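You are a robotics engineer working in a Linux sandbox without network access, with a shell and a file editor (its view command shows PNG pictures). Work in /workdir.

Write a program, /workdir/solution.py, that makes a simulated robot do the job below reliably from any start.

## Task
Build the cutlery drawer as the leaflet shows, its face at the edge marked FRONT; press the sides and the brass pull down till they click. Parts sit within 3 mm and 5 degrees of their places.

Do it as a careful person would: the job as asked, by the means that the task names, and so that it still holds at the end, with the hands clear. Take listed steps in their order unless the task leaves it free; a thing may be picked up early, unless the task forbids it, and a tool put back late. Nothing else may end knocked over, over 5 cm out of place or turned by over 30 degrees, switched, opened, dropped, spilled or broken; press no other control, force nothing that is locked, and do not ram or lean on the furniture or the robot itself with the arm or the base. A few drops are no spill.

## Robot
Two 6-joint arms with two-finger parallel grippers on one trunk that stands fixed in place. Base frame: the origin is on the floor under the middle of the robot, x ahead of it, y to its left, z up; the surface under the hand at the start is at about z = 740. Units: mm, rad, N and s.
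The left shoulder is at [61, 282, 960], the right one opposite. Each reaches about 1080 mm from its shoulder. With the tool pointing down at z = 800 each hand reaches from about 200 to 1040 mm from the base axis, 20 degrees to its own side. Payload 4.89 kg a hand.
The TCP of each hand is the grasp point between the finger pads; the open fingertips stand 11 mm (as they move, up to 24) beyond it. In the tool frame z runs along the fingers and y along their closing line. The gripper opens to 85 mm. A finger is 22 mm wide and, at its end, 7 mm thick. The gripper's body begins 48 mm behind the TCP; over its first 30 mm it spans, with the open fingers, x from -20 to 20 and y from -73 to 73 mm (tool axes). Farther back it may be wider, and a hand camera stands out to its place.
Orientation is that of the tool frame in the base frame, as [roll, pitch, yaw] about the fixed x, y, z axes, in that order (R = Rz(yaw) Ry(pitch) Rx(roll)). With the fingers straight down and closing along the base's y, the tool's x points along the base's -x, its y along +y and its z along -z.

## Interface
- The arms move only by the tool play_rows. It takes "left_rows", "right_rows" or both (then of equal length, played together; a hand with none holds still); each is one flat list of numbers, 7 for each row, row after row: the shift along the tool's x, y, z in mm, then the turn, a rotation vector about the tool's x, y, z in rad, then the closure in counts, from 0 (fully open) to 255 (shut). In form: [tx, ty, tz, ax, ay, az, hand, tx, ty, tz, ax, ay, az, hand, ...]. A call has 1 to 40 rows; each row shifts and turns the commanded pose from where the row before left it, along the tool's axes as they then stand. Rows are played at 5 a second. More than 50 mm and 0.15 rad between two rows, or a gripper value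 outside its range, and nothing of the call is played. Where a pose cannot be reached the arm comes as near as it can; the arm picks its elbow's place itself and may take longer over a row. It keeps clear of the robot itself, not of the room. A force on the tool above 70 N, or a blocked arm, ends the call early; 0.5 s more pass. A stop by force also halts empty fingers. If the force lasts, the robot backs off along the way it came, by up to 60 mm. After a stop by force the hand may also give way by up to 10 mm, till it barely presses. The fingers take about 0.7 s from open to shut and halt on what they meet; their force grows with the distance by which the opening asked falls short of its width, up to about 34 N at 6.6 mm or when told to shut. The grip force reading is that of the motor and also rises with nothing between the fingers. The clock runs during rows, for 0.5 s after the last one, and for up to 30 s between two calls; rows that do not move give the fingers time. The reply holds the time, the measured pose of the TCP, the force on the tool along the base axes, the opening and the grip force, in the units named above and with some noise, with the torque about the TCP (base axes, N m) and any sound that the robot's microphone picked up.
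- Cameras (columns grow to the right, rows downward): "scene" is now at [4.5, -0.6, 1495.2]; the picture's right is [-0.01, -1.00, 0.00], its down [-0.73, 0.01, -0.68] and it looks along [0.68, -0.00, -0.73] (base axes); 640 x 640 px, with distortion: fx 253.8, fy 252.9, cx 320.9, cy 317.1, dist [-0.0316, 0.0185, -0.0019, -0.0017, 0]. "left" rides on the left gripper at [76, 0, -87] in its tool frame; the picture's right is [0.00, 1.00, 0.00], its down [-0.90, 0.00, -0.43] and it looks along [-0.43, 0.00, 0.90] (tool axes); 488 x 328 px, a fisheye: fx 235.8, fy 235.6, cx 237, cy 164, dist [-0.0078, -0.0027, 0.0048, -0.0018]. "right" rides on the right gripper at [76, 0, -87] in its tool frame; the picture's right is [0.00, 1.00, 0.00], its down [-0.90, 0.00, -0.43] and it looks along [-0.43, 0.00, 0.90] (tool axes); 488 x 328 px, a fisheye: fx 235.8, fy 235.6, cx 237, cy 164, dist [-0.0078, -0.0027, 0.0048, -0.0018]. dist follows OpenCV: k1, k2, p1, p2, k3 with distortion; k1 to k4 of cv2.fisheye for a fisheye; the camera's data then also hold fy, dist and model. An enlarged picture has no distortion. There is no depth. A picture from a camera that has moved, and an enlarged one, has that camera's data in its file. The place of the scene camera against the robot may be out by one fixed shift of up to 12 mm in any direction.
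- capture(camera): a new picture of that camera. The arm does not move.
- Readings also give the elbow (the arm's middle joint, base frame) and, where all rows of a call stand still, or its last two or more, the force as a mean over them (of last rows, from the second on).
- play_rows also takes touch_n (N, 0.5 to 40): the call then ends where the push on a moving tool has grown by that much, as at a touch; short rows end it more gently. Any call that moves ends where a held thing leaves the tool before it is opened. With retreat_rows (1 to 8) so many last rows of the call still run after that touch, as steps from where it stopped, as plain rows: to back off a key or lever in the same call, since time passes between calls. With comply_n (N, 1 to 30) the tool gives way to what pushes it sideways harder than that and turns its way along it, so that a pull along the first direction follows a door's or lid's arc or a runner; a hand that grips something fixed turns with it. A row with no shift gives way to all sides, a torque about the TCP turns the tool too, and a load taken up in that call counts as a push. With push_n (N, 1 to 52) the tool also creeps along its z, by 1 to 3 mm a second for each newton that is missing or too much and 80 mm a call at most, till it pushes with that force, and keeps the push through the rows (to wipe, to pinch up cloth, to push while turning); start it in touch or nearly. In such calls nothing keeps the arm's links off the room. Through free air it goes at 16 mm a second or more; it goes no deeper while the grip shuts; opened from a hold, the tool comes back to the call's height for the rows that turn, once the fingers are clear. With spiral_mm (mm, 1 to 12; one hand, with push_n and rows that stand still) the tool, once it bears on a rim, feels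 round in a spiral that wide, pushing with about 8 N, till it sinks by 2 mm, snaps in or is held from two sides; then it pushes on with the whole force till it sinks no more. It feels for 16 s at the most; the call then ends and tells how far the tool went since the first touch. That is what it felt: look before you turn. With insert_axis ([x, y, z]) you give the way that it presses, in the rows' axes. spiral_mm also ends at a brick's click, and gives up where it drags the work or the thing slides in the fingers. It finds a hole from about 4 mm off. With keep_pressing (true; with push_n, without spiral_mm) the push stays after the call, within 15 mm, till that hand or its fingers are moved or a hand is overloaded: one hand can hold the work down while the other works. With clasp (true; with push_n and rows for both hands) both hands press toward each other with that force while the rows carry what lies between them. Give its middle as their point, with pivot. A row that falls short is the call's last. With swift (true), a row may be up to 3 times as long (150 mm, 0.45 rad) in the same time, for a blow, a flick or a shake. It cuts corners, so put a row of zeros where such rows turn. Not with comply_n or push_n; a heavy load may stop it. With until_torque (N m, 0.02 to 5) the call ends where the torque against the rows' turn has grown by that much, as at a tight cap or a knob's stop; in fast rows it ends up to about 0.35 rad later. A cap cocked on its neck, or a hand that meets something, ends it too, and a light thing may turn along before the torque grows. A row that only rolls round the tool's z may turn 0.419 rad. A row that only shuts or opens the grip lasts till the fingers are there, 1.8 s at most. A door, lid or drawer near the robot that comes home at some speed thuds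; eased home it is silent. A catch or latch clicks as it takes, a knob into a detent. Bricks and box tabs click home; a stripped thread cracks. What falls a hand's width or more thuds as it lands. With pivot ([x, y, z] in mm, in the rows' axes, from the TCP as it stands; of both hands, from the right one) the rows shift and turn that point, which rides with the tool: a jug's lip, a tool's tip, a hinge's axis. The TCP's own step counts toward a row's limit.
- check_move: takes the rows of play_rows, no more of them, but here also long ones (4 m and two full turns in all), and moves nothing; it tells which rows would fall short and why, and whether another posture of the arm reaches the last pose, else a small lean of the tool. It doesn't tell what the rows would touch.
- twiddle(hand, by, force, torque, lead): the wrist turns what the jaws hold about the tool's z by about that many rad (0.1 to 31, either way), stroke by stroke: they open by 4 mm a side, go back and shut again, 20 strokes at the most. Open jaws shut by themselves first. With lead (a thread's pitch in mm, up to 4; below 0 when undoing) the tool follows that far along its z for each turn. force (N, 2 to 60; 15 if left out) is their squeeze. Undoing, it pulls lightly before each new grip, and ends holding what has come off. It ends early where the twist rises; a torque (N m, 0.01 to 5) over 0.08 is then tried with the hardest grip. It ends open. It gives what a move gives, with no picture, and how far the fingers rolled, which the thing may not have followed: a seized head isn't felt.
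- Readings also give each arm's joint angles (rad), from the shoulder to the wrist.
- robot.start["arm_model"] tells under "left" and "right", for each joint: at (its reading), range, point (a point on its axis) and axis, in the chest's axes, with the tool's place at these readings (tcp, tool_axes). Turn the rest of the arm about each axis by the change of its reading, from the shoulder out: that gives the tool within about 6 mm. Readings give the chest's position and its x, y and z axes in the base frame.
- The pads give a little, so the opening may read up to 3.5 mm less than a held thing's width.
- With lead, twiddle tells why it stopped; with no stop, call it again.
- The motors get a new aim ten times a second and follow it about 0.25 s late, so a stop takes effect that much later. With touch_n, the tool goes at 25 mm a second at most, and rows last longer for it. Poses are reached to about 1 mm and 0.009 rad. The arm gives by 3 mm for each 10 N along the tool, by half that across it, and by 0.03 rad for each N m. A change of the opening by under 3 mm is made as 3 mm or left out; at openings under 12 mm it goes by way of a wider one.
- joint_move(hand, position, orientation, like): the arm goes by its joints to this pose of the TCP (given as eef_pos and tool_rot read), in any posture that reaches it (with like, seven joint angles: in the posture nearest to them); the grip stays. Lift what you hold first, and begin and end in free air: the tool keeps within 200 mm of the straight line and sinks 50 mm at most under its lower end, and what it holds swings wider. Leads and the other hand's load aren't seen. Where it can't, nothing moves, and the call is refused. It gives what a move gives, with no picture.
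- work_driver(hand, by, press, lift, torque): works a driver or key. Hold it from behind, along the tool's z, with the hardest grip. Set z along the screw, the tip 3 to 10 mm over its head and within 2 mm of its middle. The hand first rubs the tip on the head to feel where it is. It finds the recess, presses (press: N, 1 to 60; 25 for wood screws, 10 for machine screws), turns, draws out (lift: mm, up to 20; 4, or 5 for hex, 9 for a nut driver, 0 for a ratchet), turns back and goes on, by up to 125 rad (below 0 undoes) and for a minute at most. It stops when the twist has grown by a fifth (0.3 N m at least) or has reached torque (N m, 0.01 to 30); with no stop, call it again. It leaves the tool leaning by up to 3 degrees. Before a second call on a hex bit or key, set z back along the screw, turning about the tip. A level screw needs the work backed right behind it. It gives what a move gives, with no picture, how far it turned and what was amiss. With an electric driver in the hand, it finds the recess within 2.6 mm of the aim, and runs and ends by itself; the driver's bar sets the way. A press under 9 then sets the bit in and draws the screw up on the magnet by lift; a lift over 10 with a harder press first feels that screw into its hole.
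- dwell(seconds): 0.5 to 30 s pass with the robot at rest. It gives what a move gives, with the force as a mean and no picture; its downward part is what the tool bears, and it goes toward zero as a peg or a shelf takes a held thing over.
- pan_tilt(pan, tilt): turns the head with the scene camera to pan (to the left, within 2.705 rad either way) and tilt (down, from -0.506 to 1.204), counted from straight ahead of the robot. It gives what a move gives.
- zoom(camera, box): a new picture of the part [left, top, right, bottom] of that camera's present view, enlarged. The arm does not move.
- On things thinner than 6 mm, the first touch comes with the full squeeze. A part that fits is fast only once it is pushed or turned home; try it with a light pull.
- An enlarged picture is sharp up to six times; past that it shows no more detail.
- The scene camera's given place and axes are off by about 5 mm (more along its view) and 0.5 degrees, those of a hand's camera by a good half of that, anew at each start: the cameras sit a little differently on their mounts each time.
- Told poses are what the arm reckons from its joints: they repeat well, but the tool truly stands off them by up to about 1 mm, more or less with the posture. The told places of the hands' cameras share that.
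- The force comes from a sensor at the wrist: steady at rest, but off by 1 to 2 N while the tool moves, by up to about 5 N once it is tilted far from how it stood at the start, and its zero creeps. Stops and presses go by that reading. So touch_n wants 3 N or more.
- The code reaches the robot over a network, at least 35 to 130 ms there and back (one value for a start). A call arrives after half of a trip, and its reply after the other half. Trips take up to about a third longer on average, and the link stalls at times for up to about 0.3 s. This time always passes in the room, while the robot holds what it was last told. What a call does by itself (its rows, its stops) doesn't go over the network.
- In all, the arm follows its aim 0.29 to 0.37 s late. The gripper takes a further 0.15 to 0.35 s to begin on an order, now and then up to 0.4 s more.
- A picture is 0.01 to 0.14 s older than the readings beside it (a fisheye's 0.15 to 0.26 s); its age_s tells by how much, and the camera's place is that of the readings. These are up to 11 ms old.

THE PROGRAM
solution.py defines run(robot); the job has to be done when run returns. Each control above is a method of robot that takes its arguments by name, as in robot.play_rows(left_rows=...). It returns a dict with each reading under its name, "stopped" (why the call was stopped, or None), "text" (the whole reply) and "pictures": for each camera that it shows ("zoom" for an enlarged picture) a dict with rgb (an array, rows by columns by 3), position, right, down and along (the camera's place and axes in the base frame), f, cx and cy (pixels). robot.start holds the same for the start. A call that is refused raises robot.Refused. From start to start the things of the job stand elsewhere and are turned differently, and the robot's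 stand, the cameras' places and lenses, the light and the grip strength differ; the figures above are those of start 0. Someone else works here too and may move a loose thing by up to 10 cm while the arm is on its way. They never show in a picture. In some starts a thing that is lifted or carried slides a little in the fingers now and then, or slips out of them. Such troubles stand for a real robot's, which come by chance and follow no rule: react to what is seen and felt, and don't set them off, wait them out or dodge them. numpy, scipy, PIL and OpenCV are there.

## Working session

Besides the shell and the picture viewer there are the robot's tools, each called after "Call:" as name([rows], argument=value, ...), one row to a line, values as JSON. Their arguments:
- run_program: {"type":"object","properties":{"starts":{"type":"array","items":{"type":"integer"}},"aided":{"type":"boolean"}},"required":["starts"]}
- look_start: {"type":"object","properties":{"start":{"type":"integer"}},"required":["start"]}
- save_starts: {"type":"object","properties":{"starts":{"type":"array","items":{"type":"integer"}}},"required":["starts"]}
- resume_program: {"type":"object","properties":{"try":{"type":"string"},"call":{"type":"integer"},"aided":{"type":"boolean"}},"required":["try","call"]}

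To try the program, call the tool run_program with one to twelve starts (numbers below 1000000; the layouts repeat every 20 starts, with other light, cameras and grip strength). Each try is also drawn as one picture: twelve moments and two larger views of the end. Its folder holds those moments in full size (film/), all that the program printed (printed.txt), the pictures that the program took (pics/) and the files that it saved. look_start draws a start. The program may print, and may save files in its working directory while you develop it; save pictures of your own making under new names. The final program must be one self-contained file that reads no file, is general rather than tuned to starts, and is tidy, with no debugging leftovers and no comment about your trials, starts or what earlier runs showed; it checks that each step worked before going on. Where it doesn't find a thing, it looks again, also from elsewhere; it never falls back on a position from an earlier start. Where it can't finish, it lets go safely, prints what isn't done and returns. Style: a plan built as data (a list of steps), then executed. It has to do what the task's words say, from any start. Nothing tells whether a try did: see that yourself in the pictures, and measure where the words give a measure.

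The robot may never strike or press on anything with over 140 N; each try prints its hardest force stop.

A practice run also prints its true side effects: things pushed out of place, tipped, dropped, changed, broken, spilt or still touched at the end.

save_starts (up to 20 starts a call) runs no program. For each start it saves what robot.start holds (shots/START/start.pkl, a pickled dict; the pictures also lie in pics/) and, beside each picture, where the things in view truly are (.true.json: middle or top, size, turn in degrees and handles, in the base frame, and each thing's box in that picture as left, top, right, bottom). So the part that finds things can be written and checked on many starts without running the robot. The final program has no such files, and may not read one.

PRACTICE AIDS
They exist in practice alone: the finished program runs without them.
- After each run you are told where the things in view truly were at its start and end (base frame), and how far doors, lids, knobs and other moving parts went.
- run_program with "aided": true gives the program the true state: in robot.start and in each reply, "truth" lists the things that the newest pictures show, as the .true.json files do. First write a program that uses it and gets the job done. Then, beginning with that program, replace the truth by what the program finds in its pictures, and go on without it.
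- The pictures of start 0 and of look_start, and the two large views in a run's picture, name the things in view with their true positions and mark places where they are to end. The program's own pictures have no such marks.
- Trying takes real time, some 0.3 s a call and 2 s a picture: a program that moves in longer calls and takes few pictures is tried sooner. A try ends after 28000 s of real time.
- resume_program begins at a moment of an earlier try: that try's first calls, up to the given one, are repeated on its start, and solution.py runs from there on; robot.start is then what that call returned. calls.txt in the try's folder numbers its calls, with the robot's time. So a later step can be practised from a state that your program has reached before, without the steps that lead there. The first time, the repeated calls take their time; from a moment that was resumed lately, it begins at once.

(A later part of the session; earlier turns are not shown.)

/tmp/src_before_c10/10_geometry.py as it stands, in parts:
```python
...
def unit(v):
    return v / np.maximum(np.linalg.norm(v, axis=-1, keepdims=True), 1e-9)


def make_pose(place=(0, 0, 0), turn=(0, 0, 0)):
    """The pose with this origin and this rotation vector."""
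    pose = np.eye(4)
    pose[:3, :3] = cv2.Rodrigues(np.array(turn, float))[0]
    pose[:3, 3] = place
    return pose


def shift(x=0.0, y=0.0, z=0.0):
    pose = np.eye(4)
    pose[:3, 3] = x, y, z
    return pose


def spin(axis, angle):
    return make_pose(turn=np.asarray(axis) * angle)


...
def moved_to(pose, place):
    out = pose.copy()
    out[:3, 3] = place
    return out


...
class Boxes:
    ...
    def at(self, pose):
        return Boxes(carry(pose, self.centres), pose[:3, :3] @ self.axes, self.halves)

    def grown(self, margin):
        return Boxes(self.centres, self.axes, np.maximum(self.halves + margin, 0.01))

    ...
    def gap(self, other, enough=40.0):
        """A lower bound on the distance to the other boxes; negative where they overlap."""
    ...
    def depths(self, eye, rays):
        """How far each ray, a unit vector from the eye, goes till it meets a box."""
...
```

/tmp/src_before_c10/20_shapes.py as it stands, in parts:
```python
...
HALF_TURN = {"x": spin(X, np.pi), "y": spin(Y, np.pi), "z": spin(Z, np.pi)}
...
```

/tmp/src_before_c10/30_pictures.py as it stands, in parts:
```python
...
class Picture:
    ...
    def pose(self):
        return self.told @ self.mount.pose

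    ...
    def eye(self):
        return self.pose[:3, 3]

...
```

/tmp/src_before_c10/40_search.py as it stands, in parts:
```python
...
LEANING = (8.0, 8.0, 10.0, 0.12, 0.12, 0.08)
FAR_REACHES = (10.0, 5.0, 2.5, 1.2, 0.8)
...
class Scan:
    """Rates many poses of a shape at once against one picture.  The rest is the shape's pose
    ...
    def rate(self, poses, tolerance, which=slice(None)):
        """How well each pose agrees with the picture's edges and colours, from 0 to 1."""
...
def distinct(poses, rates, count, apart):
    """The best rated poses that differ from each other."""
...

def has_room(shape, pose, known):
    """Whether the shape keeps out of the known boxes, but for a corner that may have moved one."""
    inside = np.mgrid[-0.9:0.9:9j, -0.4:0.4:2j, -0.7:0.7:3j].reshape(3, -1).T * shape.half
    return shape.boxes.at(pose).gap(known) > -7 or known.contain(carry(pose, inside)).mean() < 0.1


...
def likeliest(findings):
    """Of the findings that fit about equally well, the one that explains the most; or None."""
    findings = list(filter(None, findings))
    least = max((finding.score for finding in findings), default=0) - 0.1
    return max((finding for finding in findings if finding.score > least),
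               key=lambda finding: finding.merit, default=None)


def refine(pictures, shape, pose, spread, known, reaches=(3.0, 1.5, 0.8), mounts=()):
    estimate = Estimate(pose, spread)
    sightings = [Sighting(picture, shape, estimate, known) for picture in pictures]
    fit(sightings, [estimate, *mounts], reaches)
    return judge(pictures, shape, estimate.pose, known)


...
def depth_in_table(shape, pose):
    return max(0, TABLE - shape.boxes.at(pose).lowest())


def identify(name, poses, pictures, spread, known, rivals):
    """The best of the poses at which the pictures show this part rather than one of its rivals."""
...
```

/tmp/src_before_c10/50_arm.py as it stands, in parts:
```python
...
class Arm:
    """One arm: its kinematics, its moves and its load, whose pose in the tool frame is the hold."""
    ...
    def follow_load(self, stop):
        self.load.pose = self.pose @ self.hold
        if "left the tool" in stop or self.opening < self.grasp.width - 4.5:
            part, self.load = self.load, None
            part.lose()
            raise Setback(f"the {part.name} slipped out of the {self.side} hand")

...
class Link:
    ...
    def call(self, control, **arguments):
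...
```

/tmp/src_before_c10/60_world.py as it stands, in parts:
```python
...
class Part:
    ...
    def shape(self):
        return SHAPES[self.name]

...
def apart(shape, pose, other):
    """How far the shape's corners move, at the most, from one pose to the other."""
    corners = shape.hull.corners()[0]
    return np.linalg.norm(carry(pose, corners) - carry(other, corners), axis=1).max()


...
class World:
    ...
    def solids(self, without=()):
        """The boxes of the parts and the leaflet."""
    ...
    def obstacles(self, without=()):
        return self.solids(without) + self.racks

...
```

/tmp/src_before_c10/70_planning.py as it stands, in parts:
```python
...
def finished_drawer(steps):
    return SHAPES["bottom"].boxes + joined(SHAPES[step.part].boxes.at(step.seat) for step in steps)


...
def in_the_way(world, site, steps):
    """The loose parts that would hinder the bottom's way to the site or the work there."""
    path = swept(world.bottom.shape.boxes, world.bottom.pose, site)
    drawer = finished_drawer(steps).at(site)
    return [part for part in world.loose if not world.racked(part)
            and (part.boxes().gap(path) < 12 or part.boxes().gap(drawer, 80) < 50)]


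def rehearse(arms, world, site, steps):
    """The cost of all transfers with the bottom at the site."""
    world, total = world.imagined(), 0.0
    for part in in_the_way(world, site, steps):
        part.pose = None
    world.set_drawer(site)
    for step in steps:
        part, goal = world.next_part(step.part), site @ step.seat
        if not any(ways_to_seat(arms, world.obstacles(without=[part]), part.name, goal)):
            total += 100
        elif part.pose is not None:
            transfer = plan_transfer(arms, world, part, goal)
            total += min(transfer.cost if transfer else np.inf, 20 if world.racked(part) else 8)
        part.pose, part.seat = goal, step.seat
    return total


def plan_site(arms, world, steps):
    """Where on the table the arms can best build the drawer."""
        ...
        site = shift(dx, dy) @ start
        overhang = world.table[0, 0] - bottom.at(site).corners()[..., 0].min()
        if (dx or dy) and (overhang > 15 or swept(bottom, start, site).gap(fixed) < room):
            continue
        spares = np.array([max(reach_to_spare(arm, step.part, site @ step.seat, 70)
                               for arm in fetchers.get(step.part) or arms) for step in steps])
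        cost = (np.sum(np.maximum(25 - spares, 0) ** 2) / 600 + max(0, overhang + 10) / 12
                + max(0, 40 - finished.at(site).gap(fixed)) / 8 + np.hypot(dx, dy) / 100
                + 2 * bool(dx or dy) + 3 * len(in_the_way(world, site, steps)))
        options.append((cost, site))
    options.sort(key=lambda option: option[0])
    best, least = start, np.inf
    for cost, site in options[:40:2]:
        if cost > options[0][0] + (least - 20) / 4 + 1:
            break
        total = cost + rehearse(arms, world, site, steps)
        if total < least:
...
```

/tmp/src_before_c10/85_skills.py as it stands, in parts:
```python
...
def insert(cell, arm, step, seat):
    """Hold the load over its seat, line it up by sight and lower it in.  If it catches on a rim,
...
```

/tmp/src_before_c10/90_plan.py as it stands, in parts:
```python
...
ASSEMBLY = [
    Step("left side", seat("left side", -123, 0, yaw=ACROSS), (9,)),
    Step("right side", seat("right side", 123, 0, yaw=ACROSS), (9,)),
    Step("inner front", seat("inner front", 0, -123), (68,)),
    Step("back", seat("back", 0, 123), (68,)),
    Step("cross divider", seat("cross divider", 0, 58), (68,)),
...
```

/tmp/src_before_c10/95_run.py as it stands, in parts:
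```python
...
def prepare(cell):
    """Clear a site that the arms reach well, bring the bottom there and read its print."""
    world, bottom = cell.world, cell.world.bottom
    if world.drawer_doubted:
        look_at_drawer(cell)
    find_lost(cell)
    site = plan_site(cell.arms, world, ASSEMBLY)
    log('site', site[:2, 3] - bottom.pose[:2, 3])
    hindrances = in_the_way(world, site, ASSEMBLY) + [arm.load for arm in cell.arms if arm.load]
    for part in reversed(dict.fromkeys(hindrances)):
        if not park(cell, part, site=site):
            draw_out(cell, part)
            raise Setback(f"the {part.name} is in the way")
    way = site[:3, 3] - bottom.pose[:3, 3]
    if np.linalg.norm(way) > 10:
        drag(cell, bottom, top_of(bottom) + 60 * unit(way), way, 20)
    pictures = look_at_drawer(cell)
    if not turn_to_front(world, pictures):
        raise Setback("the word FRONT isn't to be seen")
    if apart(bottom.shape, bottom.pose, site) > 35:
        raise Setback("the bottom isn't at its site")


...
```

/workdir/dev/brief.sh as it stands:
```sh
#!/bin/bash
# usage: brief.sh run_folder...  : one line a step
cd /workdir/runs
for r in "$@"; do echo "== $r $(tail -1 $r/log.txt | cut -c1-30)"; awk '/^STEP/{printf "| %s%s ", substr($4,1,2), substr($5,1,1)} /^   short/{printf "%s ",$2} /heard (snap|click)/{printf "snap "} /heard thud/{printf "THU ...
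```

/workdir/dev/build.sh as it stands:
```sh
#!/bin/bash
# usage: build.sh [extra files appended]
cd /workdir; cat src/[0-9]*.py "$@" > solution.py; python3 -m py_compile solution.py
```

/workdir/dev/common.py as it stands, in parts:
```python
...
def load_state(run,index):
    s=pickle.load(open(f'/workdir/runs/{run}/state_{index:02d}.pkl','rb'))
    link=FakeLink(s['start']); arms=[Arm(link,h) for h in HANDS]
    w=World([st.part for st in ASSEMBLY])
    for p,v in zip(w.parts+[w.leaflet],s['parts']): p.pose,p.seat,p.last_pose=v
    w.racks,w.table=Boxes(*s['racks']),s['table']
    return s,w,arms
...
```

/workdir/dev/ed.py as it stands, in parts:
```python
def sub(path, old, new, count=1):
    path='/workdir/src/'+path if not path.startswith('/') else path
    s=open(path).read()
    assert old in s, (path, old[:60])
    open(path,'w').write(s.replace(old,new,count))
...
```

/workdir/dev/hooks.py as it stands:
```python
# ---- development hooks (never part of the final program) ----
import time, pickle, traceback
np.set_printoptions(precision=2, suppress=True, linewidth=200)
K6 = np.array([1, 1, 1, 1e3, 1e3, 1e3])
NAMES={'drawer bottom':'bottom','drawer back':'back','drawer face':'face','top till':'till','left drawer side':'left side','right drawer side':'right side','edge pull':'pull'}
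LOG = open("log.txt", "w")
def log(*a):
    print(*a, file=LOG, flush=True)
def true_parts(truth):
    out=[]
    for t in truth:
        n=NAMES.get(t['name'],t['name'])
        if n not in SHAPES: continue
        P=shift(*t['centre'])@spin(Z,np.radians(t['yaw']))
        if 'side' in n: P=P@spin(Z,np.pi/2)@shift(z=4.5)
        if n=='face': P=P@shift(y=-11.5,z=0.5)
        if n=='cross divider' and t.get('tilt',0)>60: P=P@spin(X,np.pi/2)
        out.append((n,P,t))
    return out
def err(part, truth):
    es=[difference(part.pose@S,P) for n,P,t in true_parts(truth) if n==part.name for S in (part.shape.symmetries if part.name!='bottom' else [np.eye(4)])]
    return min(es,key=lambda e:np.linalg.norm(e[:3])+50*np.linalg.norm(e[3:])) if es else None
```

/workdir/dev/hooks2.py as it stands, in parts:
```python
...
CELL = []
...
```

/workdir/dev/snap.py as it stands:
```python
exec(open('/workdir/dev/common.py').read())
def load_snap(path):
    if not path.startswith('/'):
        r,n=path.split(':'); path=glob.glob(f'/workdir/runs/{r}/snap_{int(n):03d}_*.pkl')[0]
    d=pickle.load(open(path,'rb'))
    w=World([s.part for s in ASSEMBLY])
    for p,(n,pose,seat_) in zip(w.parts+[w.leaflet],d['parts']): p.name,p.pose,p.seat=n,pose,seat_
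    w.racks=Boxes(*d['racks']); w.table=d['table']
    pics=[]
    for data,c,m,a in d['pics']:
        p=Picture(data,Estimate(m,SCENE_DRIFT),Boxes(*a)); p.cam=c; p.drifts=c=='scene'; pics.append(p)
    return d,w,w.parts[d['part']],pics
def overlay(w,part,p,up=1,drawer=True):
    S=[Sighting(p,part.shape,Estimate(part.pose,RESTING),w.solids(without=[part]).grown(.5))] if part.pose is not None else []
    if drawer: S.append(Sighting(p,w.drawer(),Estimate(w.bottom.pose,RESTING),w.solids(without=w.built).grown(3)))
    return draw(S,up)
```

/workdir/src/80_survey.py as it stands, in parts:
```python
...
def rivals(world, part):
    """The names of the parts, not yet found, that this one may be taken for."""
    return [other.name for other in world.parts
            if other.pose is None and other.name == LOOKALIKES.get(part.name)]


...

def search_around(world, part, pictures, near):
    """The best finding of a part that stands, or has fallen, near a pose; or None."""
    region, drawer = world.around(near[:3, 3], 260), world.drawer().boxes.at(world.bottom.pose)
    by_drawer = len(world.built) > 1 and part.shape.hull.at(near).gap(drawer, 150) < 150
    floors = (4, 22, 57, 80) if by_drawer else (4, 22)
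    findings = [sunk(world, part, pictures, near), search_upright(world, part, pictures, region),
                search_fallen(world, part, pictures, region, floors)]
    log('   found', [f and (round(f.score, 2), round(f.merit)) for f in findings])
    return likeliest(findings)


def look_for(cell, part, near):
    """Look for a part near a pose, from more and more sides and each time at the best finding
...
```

View /workdir/pics/v.png

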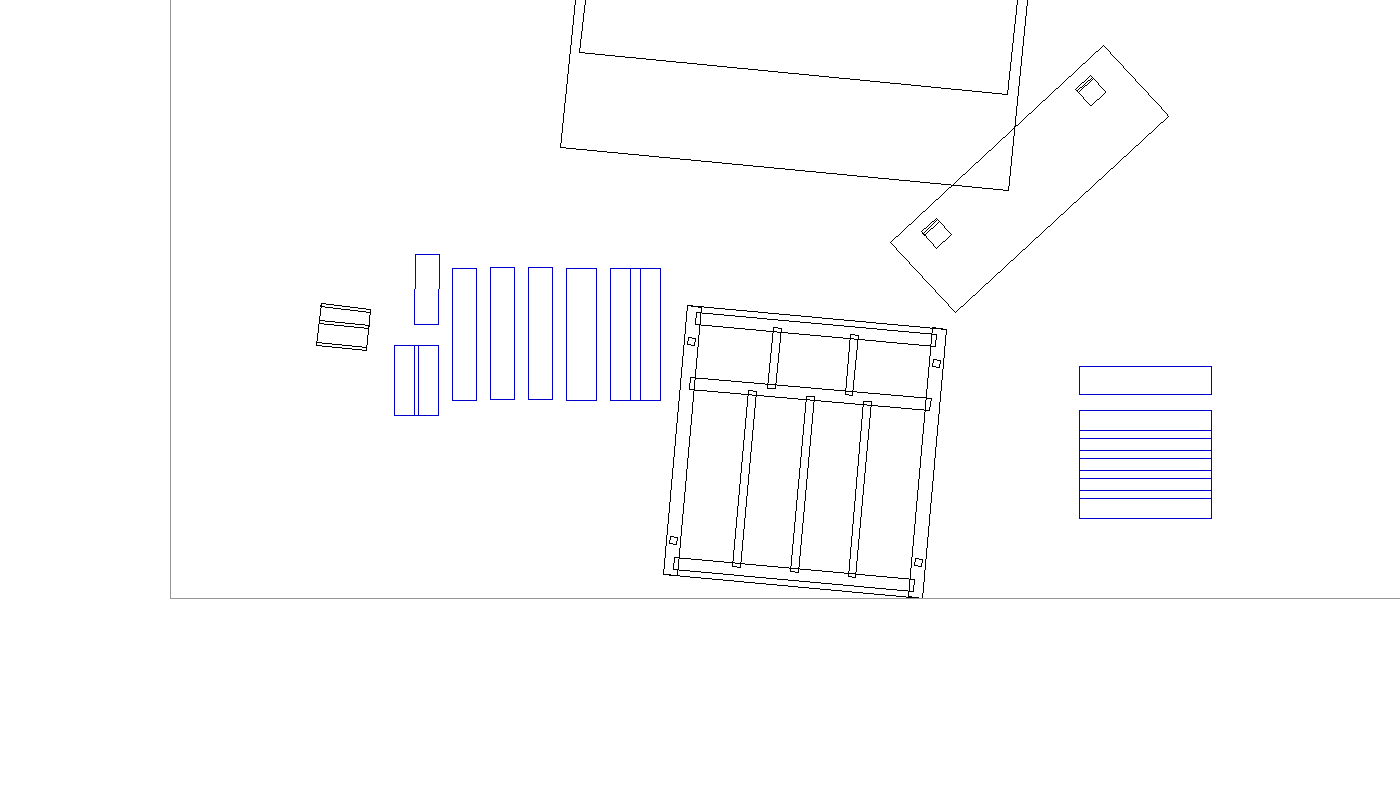

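```bash
cd /workdir && export OMP_NUM_THREADS=1 OPENBLAS_NUM_THREADS=1 && cat > dev/t_184.py <<'E'
exec(open('/workdir/dev/snap.py').read())
d,w,part,pics=load_snap('027_start184:514')
known=w.solids(without=[part]).grown(1.5)
P0=np.array([[0.68,-0.03,0.73,1018.23],[-0.74,-0.03,0.68,-332.28],[0,-1,-0.05,754.03],[0,0,0,1]])
P0[:3,:3]=Rotation.from_matrix(P0[:3,:3]).as_matrix()
f0=refine(pics,part.shape,P0,LEANING,known)
best=None
rng=np.random.default_rng(0)
for k in range(30):
    P=f0.pose@HALF_TURN['z']
    P=moved_to(make_pose(turn=rng.normal(size=3)*(0.12,0.12,0.02))@P,P[:3,3]+rng.normal(size=3)*(3,3,5)+(0,0,6))
    f=refine(pics[:3]+pics[9:],part.shape,P,LEANING,known,FAR_REACHES)
    if best is None or f.score>best.score: best=f; print(k,round(f.score,2),round(f.merit),round(f.evidence,1),f.pose[:3,3],f.pose[2,:3],has_room(part.shape,f.pose,known), round(depth_in_table(part.shape,f.pose),1))
pickle.dump(best.pose,open('/tmp/p184.pkl','wb'))
ims=[]
for P in (f0.pose,best.pose):
    part.pose=P
    ims.append(np.hstack([cv2.resize(overlay(w,part,pics[i],1,False),(560,560)) for i in (1,2,10)]))
cv2.imwrite('/workdir/pics/v.png',np.vstack(ims)[...,::-1])
E
python3 dev/t_184.py
```

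```text
0 0.49 216 -72.6 [1017.07 -333.36  756.7 ] [-0.    1.   -0.05] True 0
14 0.72 530 15.6 [1018.26 -332.26  763.56] [-0.    0.96 -0.28] True 0
```

View /workdir/pics/v.png

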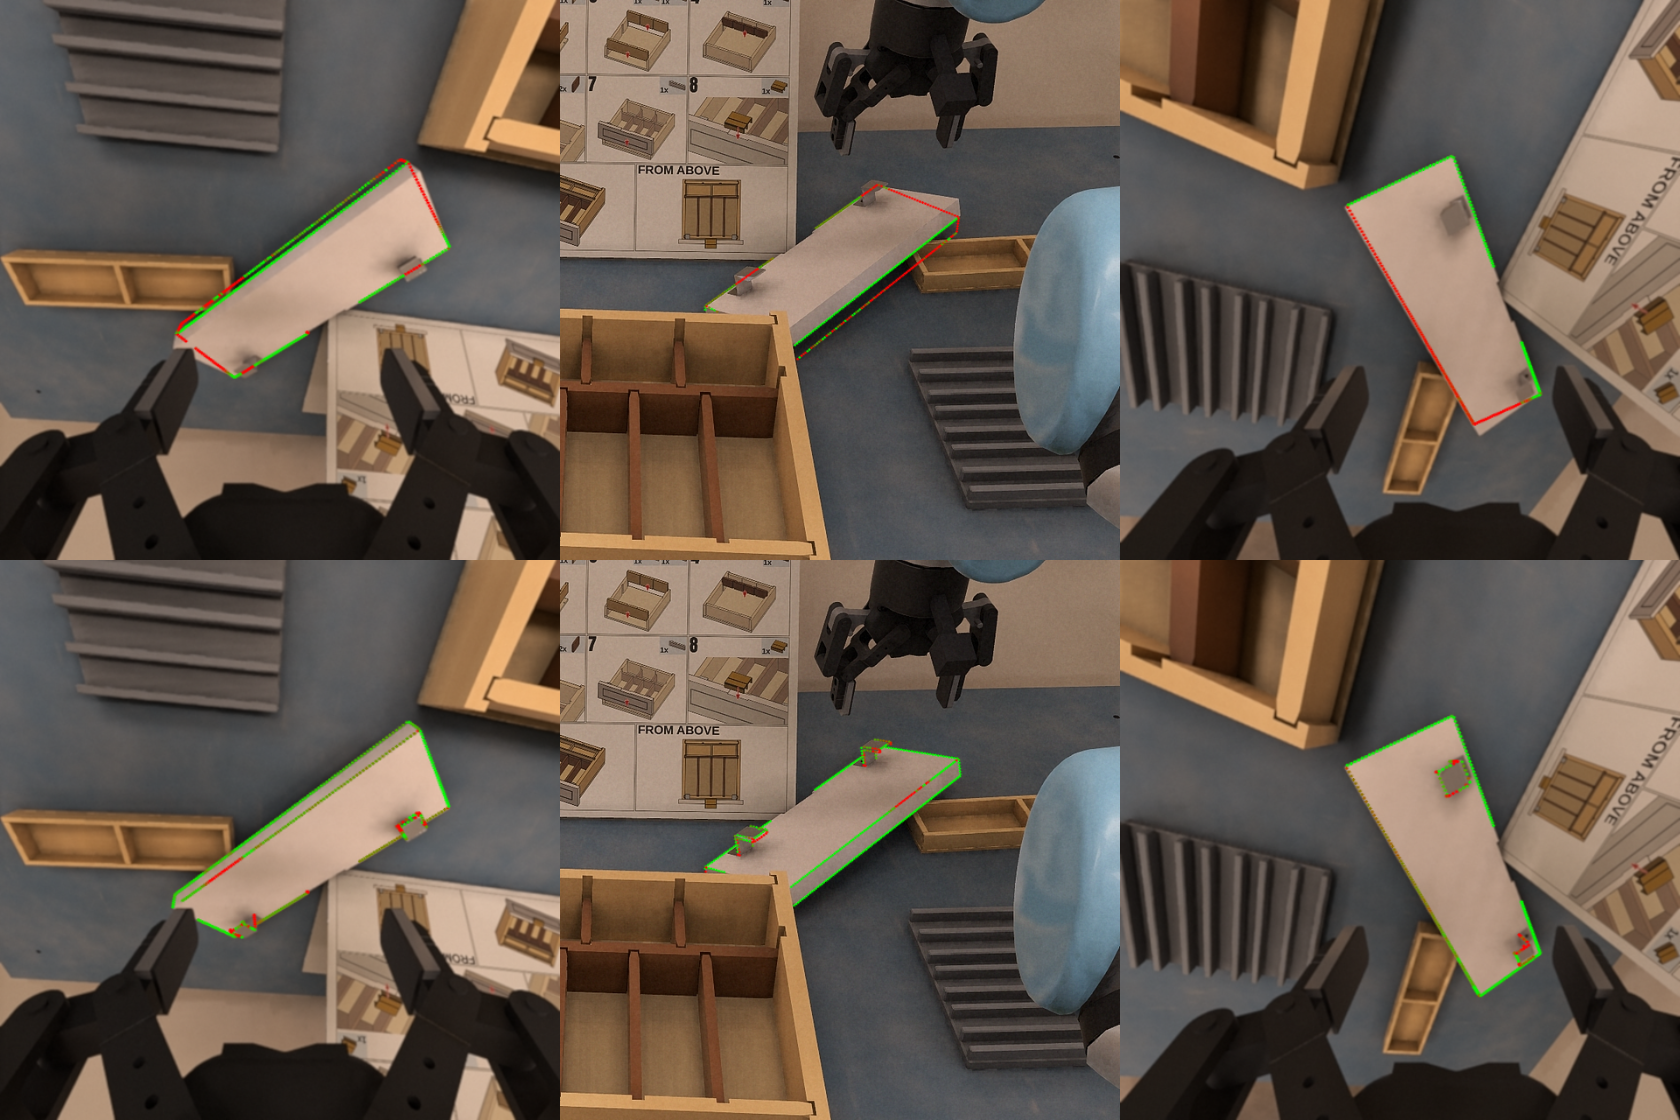

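```bash
cd /workdir && cat dev/t_find2.py dev/cmp_find.py; ls runs/*/snap_*_find.pkl | wc -l; ls /tmp/*.pkl /tmp/*.txt 2>/dev/null | head -20
```

```text
# regression: search_around on all find-snaps
exec(open('/workdir/dev/snap.py').read())
out={}
fs=[f for f in sorted(glob.glob('/workdir/runs/*/snap_*_find.pkl'))]
fs=[f for f in fs if not (('start120' in f and int(f.split('_')[-2])>125) or ('start133' in f and int(f.split('_')[-2])>720))]
for f in fs[int(sys.argv[2])::2]:
    d,w,part,pics=load_snap(f); t=time.time()
    if d.get('last') is None: continue
    r=search_around(w,part,pics,d['last'])
    out[f[14:]]=(part.name,r and r.score,r and r.pose,time.time()-t)
pickle.dump(out,open(f'/tmp/find_{sys.argv[1]}_{sys.argv[2]}.pkl','wb'))
exec(open('/workdir/dev/common.py').read())
L=lambda t:{**pickle.load(open(f'/tmp/find_{t}_0.pkl','rb')),**pickle.load(open(f'/tmp/find_{t}_1.pkl','rb'))}
A,B=L(sys.argv[1]),L(sys.argv[2]); print(len(A),np.mean([v[3] for v in A.values()]),np.mean([v[3] for v in B.values()]))
for k in sorted(A):
    a,b=A[k],B[k]
    if a[2] is None or b[2] is None:
        if (a[2] is None)!=(b[2] is None): print(k,a[:2],b[:2])
        continue
    S=SHAPES[a[0]]; dist=apart(S,nearest_alike(S,a[2],b[2]),b[2])
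    if dist>3 or abs(a[1]-b[1])>0.05: print(k[:-9],a[0],'%.2f %.2f'%(a[1],b[1]),round(dist),a[2][:3,3].round(0),a[2][2,:3].round(1),b[2][:3,3].round(0),b[2][2,:3].round(1))
582
/tmp/a.txt
/tmp/b.txt
/tmp/c1.txt
/tmp/c2.txt
/tmp/find_a_0.pkl
/tmp/find_a_1.pkl
/tmp/find_b_0.pkl
/tmp/find_b_1.pkl
/tmp/p1.txt
/tmp/p184.pkl
/tmp/p2.txt
```

```bash
cd /workdir && export OMP_NUM_THREADS=1 OPENBLAS_NUM_THREADS=1 && cat > dev/t_184b.py <<'E'
exec(open('/workdir/dev/snap.py').read())
def tipped(pictures, shape, pose, known):
    hinges = [(shape.half * (0, y, z), X, 0.6) for y in (-1, 1) for z in (-1, 1)]
    hinges += [(shape.half * (x, 0, 0), unit(np.cross(pose[2, :3], X)), 0.25) for x in (-1, 1)]
    poses = np.array([pose @ shift(*place) @ spin(axis, angle) @ shift(*-place)
                      for place, axis, most in hinges for angle in np.linspace(-most, most, 40)])
    rates = sum(Scan(picture, picture.depths(known), shape, pose).rate(poses, 3.0)
                for picture in pictures)
    return distinct(poses, rates, 4, 8)
for n in sys.argv[1:]:
    d,w,part,pics=load_snap(n)
    known=w.solids(without=[part]).grown(1.5)
    t=time.time()
    f=search_around(w,part,pics,d['last'])
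    pr=lambda f:f and print('  ',round(f.score,2),round(f.merit),round(f.evidence,1),f.pose[:3,3],f.pose[2,:3],round(time.time()-t,1))
    print(n); pr(f)
    for k in range(2):
        poses=tipped(pics,part.shape,f.pose,known)
        g=identify(part.name,poses,pics,LEANING,known,rivals(w,part)); pr(g)
        if not g or g.score<f.score+0.03: break
        f=g
E
python3 dev/t_184b.py 027_start184:{467,471,498,502,514,528}
```

```text
027_start184:467
   0.51 33 1.5 [ 988.53 -116.69  862.36] [ 0.03 -0.51  0.86] 5.9
   0.47 24 2.5 [1000.12 -120.9   850.52] [-0.12 -0.51 -0.85] 6.3
027_start184:471
   0.48 107 -6.5 [1016.89 -331.64  762.69] [ 0.01 -1.    0.09] 11.8
   0.6 178 -1.1 [1015.57 -331.39  754.74] [ 0.   -1.   -0.06] 12.7
   0.73 316 14.8 [1017.45 -331.2   763.3 ] [-0.    0.96 -0.28] 13.5
027_start184:498
   0.51 124 -39.7 [1017.46 -331.98  754.47] [-0.01  1.   -0.05] 5.7
   0.75 286 3.4 [1018.76 -331.86  763.05] [-0.01  0.96 -0.28] 6.2
   0.75 286 3.5 [1018.76 -331.87  763.05] [-0.01  0.96 -0.28] 6.7
027_start184:502
   0.59 296 -2.0 [1018.07 -332.08  753.99] [ 0.   -1.   -0.05] 10.2
   0.75 538 2.3 [1018.89 -331.21  762.28] [-0.01  0.96 -0.28] 11.0
   0.75 542 5.8 [1018.92 -331.44  762.63] [-0.01  0.96 -0.27] 11.9
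027_start184:514
   0.58 507 -2.0 [1018.23 -332.28  754.03] [ 0.   -1.   -0.05] 20.4
   0.69 899 10.7 [1018.27 -332.28  763.69] [-0.    0.96 -0.28] 22.1
   0.69 898 0.4 [1018.21 -332.32  763.92] [ 0.    0.96 -0.28] 23.9
027_start184:528
   0.53 139 -31.7 [1017.93 -332.75  754.47] [-0.    1.   -0.05] 5.3
   0.77 290 3.4 [1019.17 -332.22  762.75] [-0.01  0.96 -0.28] 5.7
   0.77 290 3.4 [1019.17 -332.22  762.75] [-0.01  0.96 -0.28] 6.2
```

```bash
cd /workdir && export OMP_NUM_THREADS=1 OPENBLAS_NUM_THREADS=1 && cat > dev/t_site2.py <<'E'
exec(open('/workdir/dev/snap.py').read())
import os
out={}
for r in [r for r in sorted(os.listdir('/workdir/runs')) if r[:3] in ('022','023','024','025','026','027') and os.path.exists(f'/workdir/runs/{r}/state_02.pkl') and os.path.exists(f'/workdir/runs/{r}/state_01.pkl')]:
    s1,w1,arms=load_state(r,1)
    if any(p.pose is None for p in w1.parts): continue
    site=plan_site(arms,w1,ASSEMBLY)
    print(r,int(r.split('start')[1])%20,(site-w1.bottom.pose)[:2,3],'gap %.0f'%finished_drawer(ASSEMBLY).at(site).gap(w1.obstacles(without=w1.parts)),'rehearse %.0f'%rehearse(arms,w1,site,ASSEMBLY),flush=True)
E
python3 dev/t_site2.py > /tmp/a.txt 2>&1 &
sleep 3; cd /workdir; python3 - <<'E'
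import sys
sys.path.insert(0,'dev')
from ed import sub
sub('40_search.py','''def has_room(''','''def tipped(pictures, shape, pose, known):
    """The likeliest poses that come of tipping the shape about a long edge or about an end."""
    hinges = [(shape.half * (0, y, z), X, 0.6) for y in (-1, 1) for z in (-1, 1)]
    hinges += [(shape.half * (x, 0, 0), unit(np.cross(pose[2, :3], X)), 0.25) for x in (-1, 1)]
    poses = np.array([pose @ shift(*place) @ spin(axis, angle) @ shift(*-place)
                      for place, axis, most in hinges for angle in np.linspace(-most, most, 40)])
    scans = (Scan(picture, picture.depths(known), shape, pose) for picture in pictures)
    return distinct(poses, sum(scan.rate(poses, 3.0) for scan in scans), 4, 8)


def has_room(''')
sub('80_survey.py','''def search_around(''','''def improved(world, part, pictures, finding):
    """A part that leans on something may be fitted on one side only; tip it while that helps."""
    known = world.solids(without=[part]).grown(1.5)
    while finding and 0.35 < finding.score < 0.85:
        poses = tipped(pictures, part.shape, finding.pose, known)
        other = identify(part.name, poses, pictures, LEANING, known, rivals(world, part))
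        if not other or other.score < finding.score + 0.03 or other.merit < finding.merit:
            break
        finding = other
    return finding


def search_around(''')
sub('80_survey.py','''    return likeliest(findings)


def look_for''','''    return improved(world, part, pictures, likeliest(findings))


def look_for''')
sub('70_planning.py','''def rehearse(''','''def room_to_build(world, site, steps):
    """How far the finished drawer would stay from the racks and the leaflet."""
    return finished_drawer(steps).at(site).gap(world.obstacles(without=world.parts))


def rehearse(''')
sub('70_planning.py','''                + 2 * bool(dx or dy) + 3 * len(in_the_way(world, site, steps)))''','''                + max(0, 16 - room_to_build(world, site, steps))
                + 2 * bool(dx or dy) + 3 * len(in_the_way(world, site, steps)))''')
sub('95_run.py','''    if apart(bottom.shape, bottom.pose, site) > 35:''','''    room, planned_room = (room_to_build(world, pose, ASSEMBLY) for pose in (bottom.pose, site))
    if apart(bottom.shape, bottom.pose, site) > 35 or room < min(3, planned_room - 3):''')
E
python3 dev/t_site2.py > /tmp/b.txt 2>&1; wait; paste /tmp/a.txt /tmp/b.txt | awk -F'\t' '{split($1,a," "); if ($1!=$2) print; else n++} END{print n, "same"}'; sort -k2 -n /tmp/b.txt | awk '{print $2":"$(NF-2)}' | tr '\n' ' '
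```

```text
022_start128 8 [0. 0.] gap 0 rehearse 15	022_start128 8 [  0. -20.] gap 20 rehearse 13
023_start131 11 [-60.   0.] gap 29 rehearse 15	023_start131 11 [-48.   0.] gap 29 rehearse 15
023_start159 19 [-60. -20.] gap 15 rehearse 15	023_start159 19 [-120.  -40.] gap 34 rehearse 15
026_start163 3 [-156.    0.] gap -14 rehearse 24	026_start163 3 [-156.  -40.] gap 26 rehearse 27
026_start168 8 [0. 0.] gap 1 rehearse 15	026_start168 8 [  0. -20.] gap 21 rehearse 13
026_start179 19 [-60. -20.] gap 15 rehearse 15	026_start179 19 [-120.  -40.] gap 34 rehearse 14
027_start183 3 [-156.    0.] gap -15 rehearse 24	027_start183 3 [-156.  -40.] gap 25 rehearse 27
027_start191 11 [-60.   0.] gap 29 rehearse 15	027_start191 11 [-48.   0.] gap 29 rehearse 15
027_start196 16 [-48. -20.] gap 27 rehearse 14	027_start196 16 [-36. -20.] gap 28 rehearse 14
35 same
0:31 0:31 0:31 0:31 1:40 1:40 1:40 2:20 2:20 3:26 3:25 4:14 4:14 5:40 5:40 6:37 6:37 7:39 8:20 8:21 9:40 9:40 10:27 11:29 11:29 11:29 12:19 12:19 13:23 13:23 13:23 14:21 14:21 15:21 15:21 15:21 16:27 16:27 16:28 17:40 17:22 18:34 19:34 19:34 
```

```bash
cd /workdir && cat > dev/x_drop.py <<'E'
# ---- practice only: let parts fall while they are carried, to exercise the recovery ----
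DROP = dict(rng=None, done=set(), chance={'face': 0.9, 'pull': 0.5, 'till': 0.6}, other=0.3)
_play0 = Arm.play
def _play_drop(self, poses, **options):
    if DROP['rng'] is None:
        DROP['rng'] = np.random.default_rng(int(abs(self.link.readings['right_eef_pos'][0] * 1000 + CELL[0].overview.eye[2] * 77)))
    rng, part = DROP['rng'], self.load
    if part and not options and len(poses) >= 5 and id(part) not in DROP['done'] and len(CELL[0].world.loose) < 14:
        DROP['done'].add(id(part))
        if rng.random() < DROP['chance'].get(part.name, DROP['other']):
            k = int(rng.integers(1, len(poses)))
            poses = (poses + poses[-1:] * 3)[:k + 2]
            rows, aims = self.rows(poses[-40:])
            for row in rows[-3:]: row[6] = int(255 * (1 - (self.grasp.width + 7) / 85))
            self.link.call('play_rows', **{f'{self.side}_rows': sum(rows, [])})
            self.aim = self.pose
            self.link.call('play_rows', **{f'{self.side}_rows': [0, 0, 0, 0, 0, 0, 255]})
            log('   TESTDROP', part.name, (self.pose @ self.hold)[:3, 3], 'opening', self.opening)
            self.follow_load('')
            return None
    return _play0(self, poses, **options)
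Arm.play = _play_drop
ATTEMPTS = 7
E
bash dev/build.sh dev/hooks.py dev/hooks2.py dev/x_drop.py; sed -i 's|/heard thud/{printf "THUD "}|/TESTDROP/{printf "TD "} /heard thud/{printf "THUD "}|' dev/brief.sh
```

```text
(no output)
```

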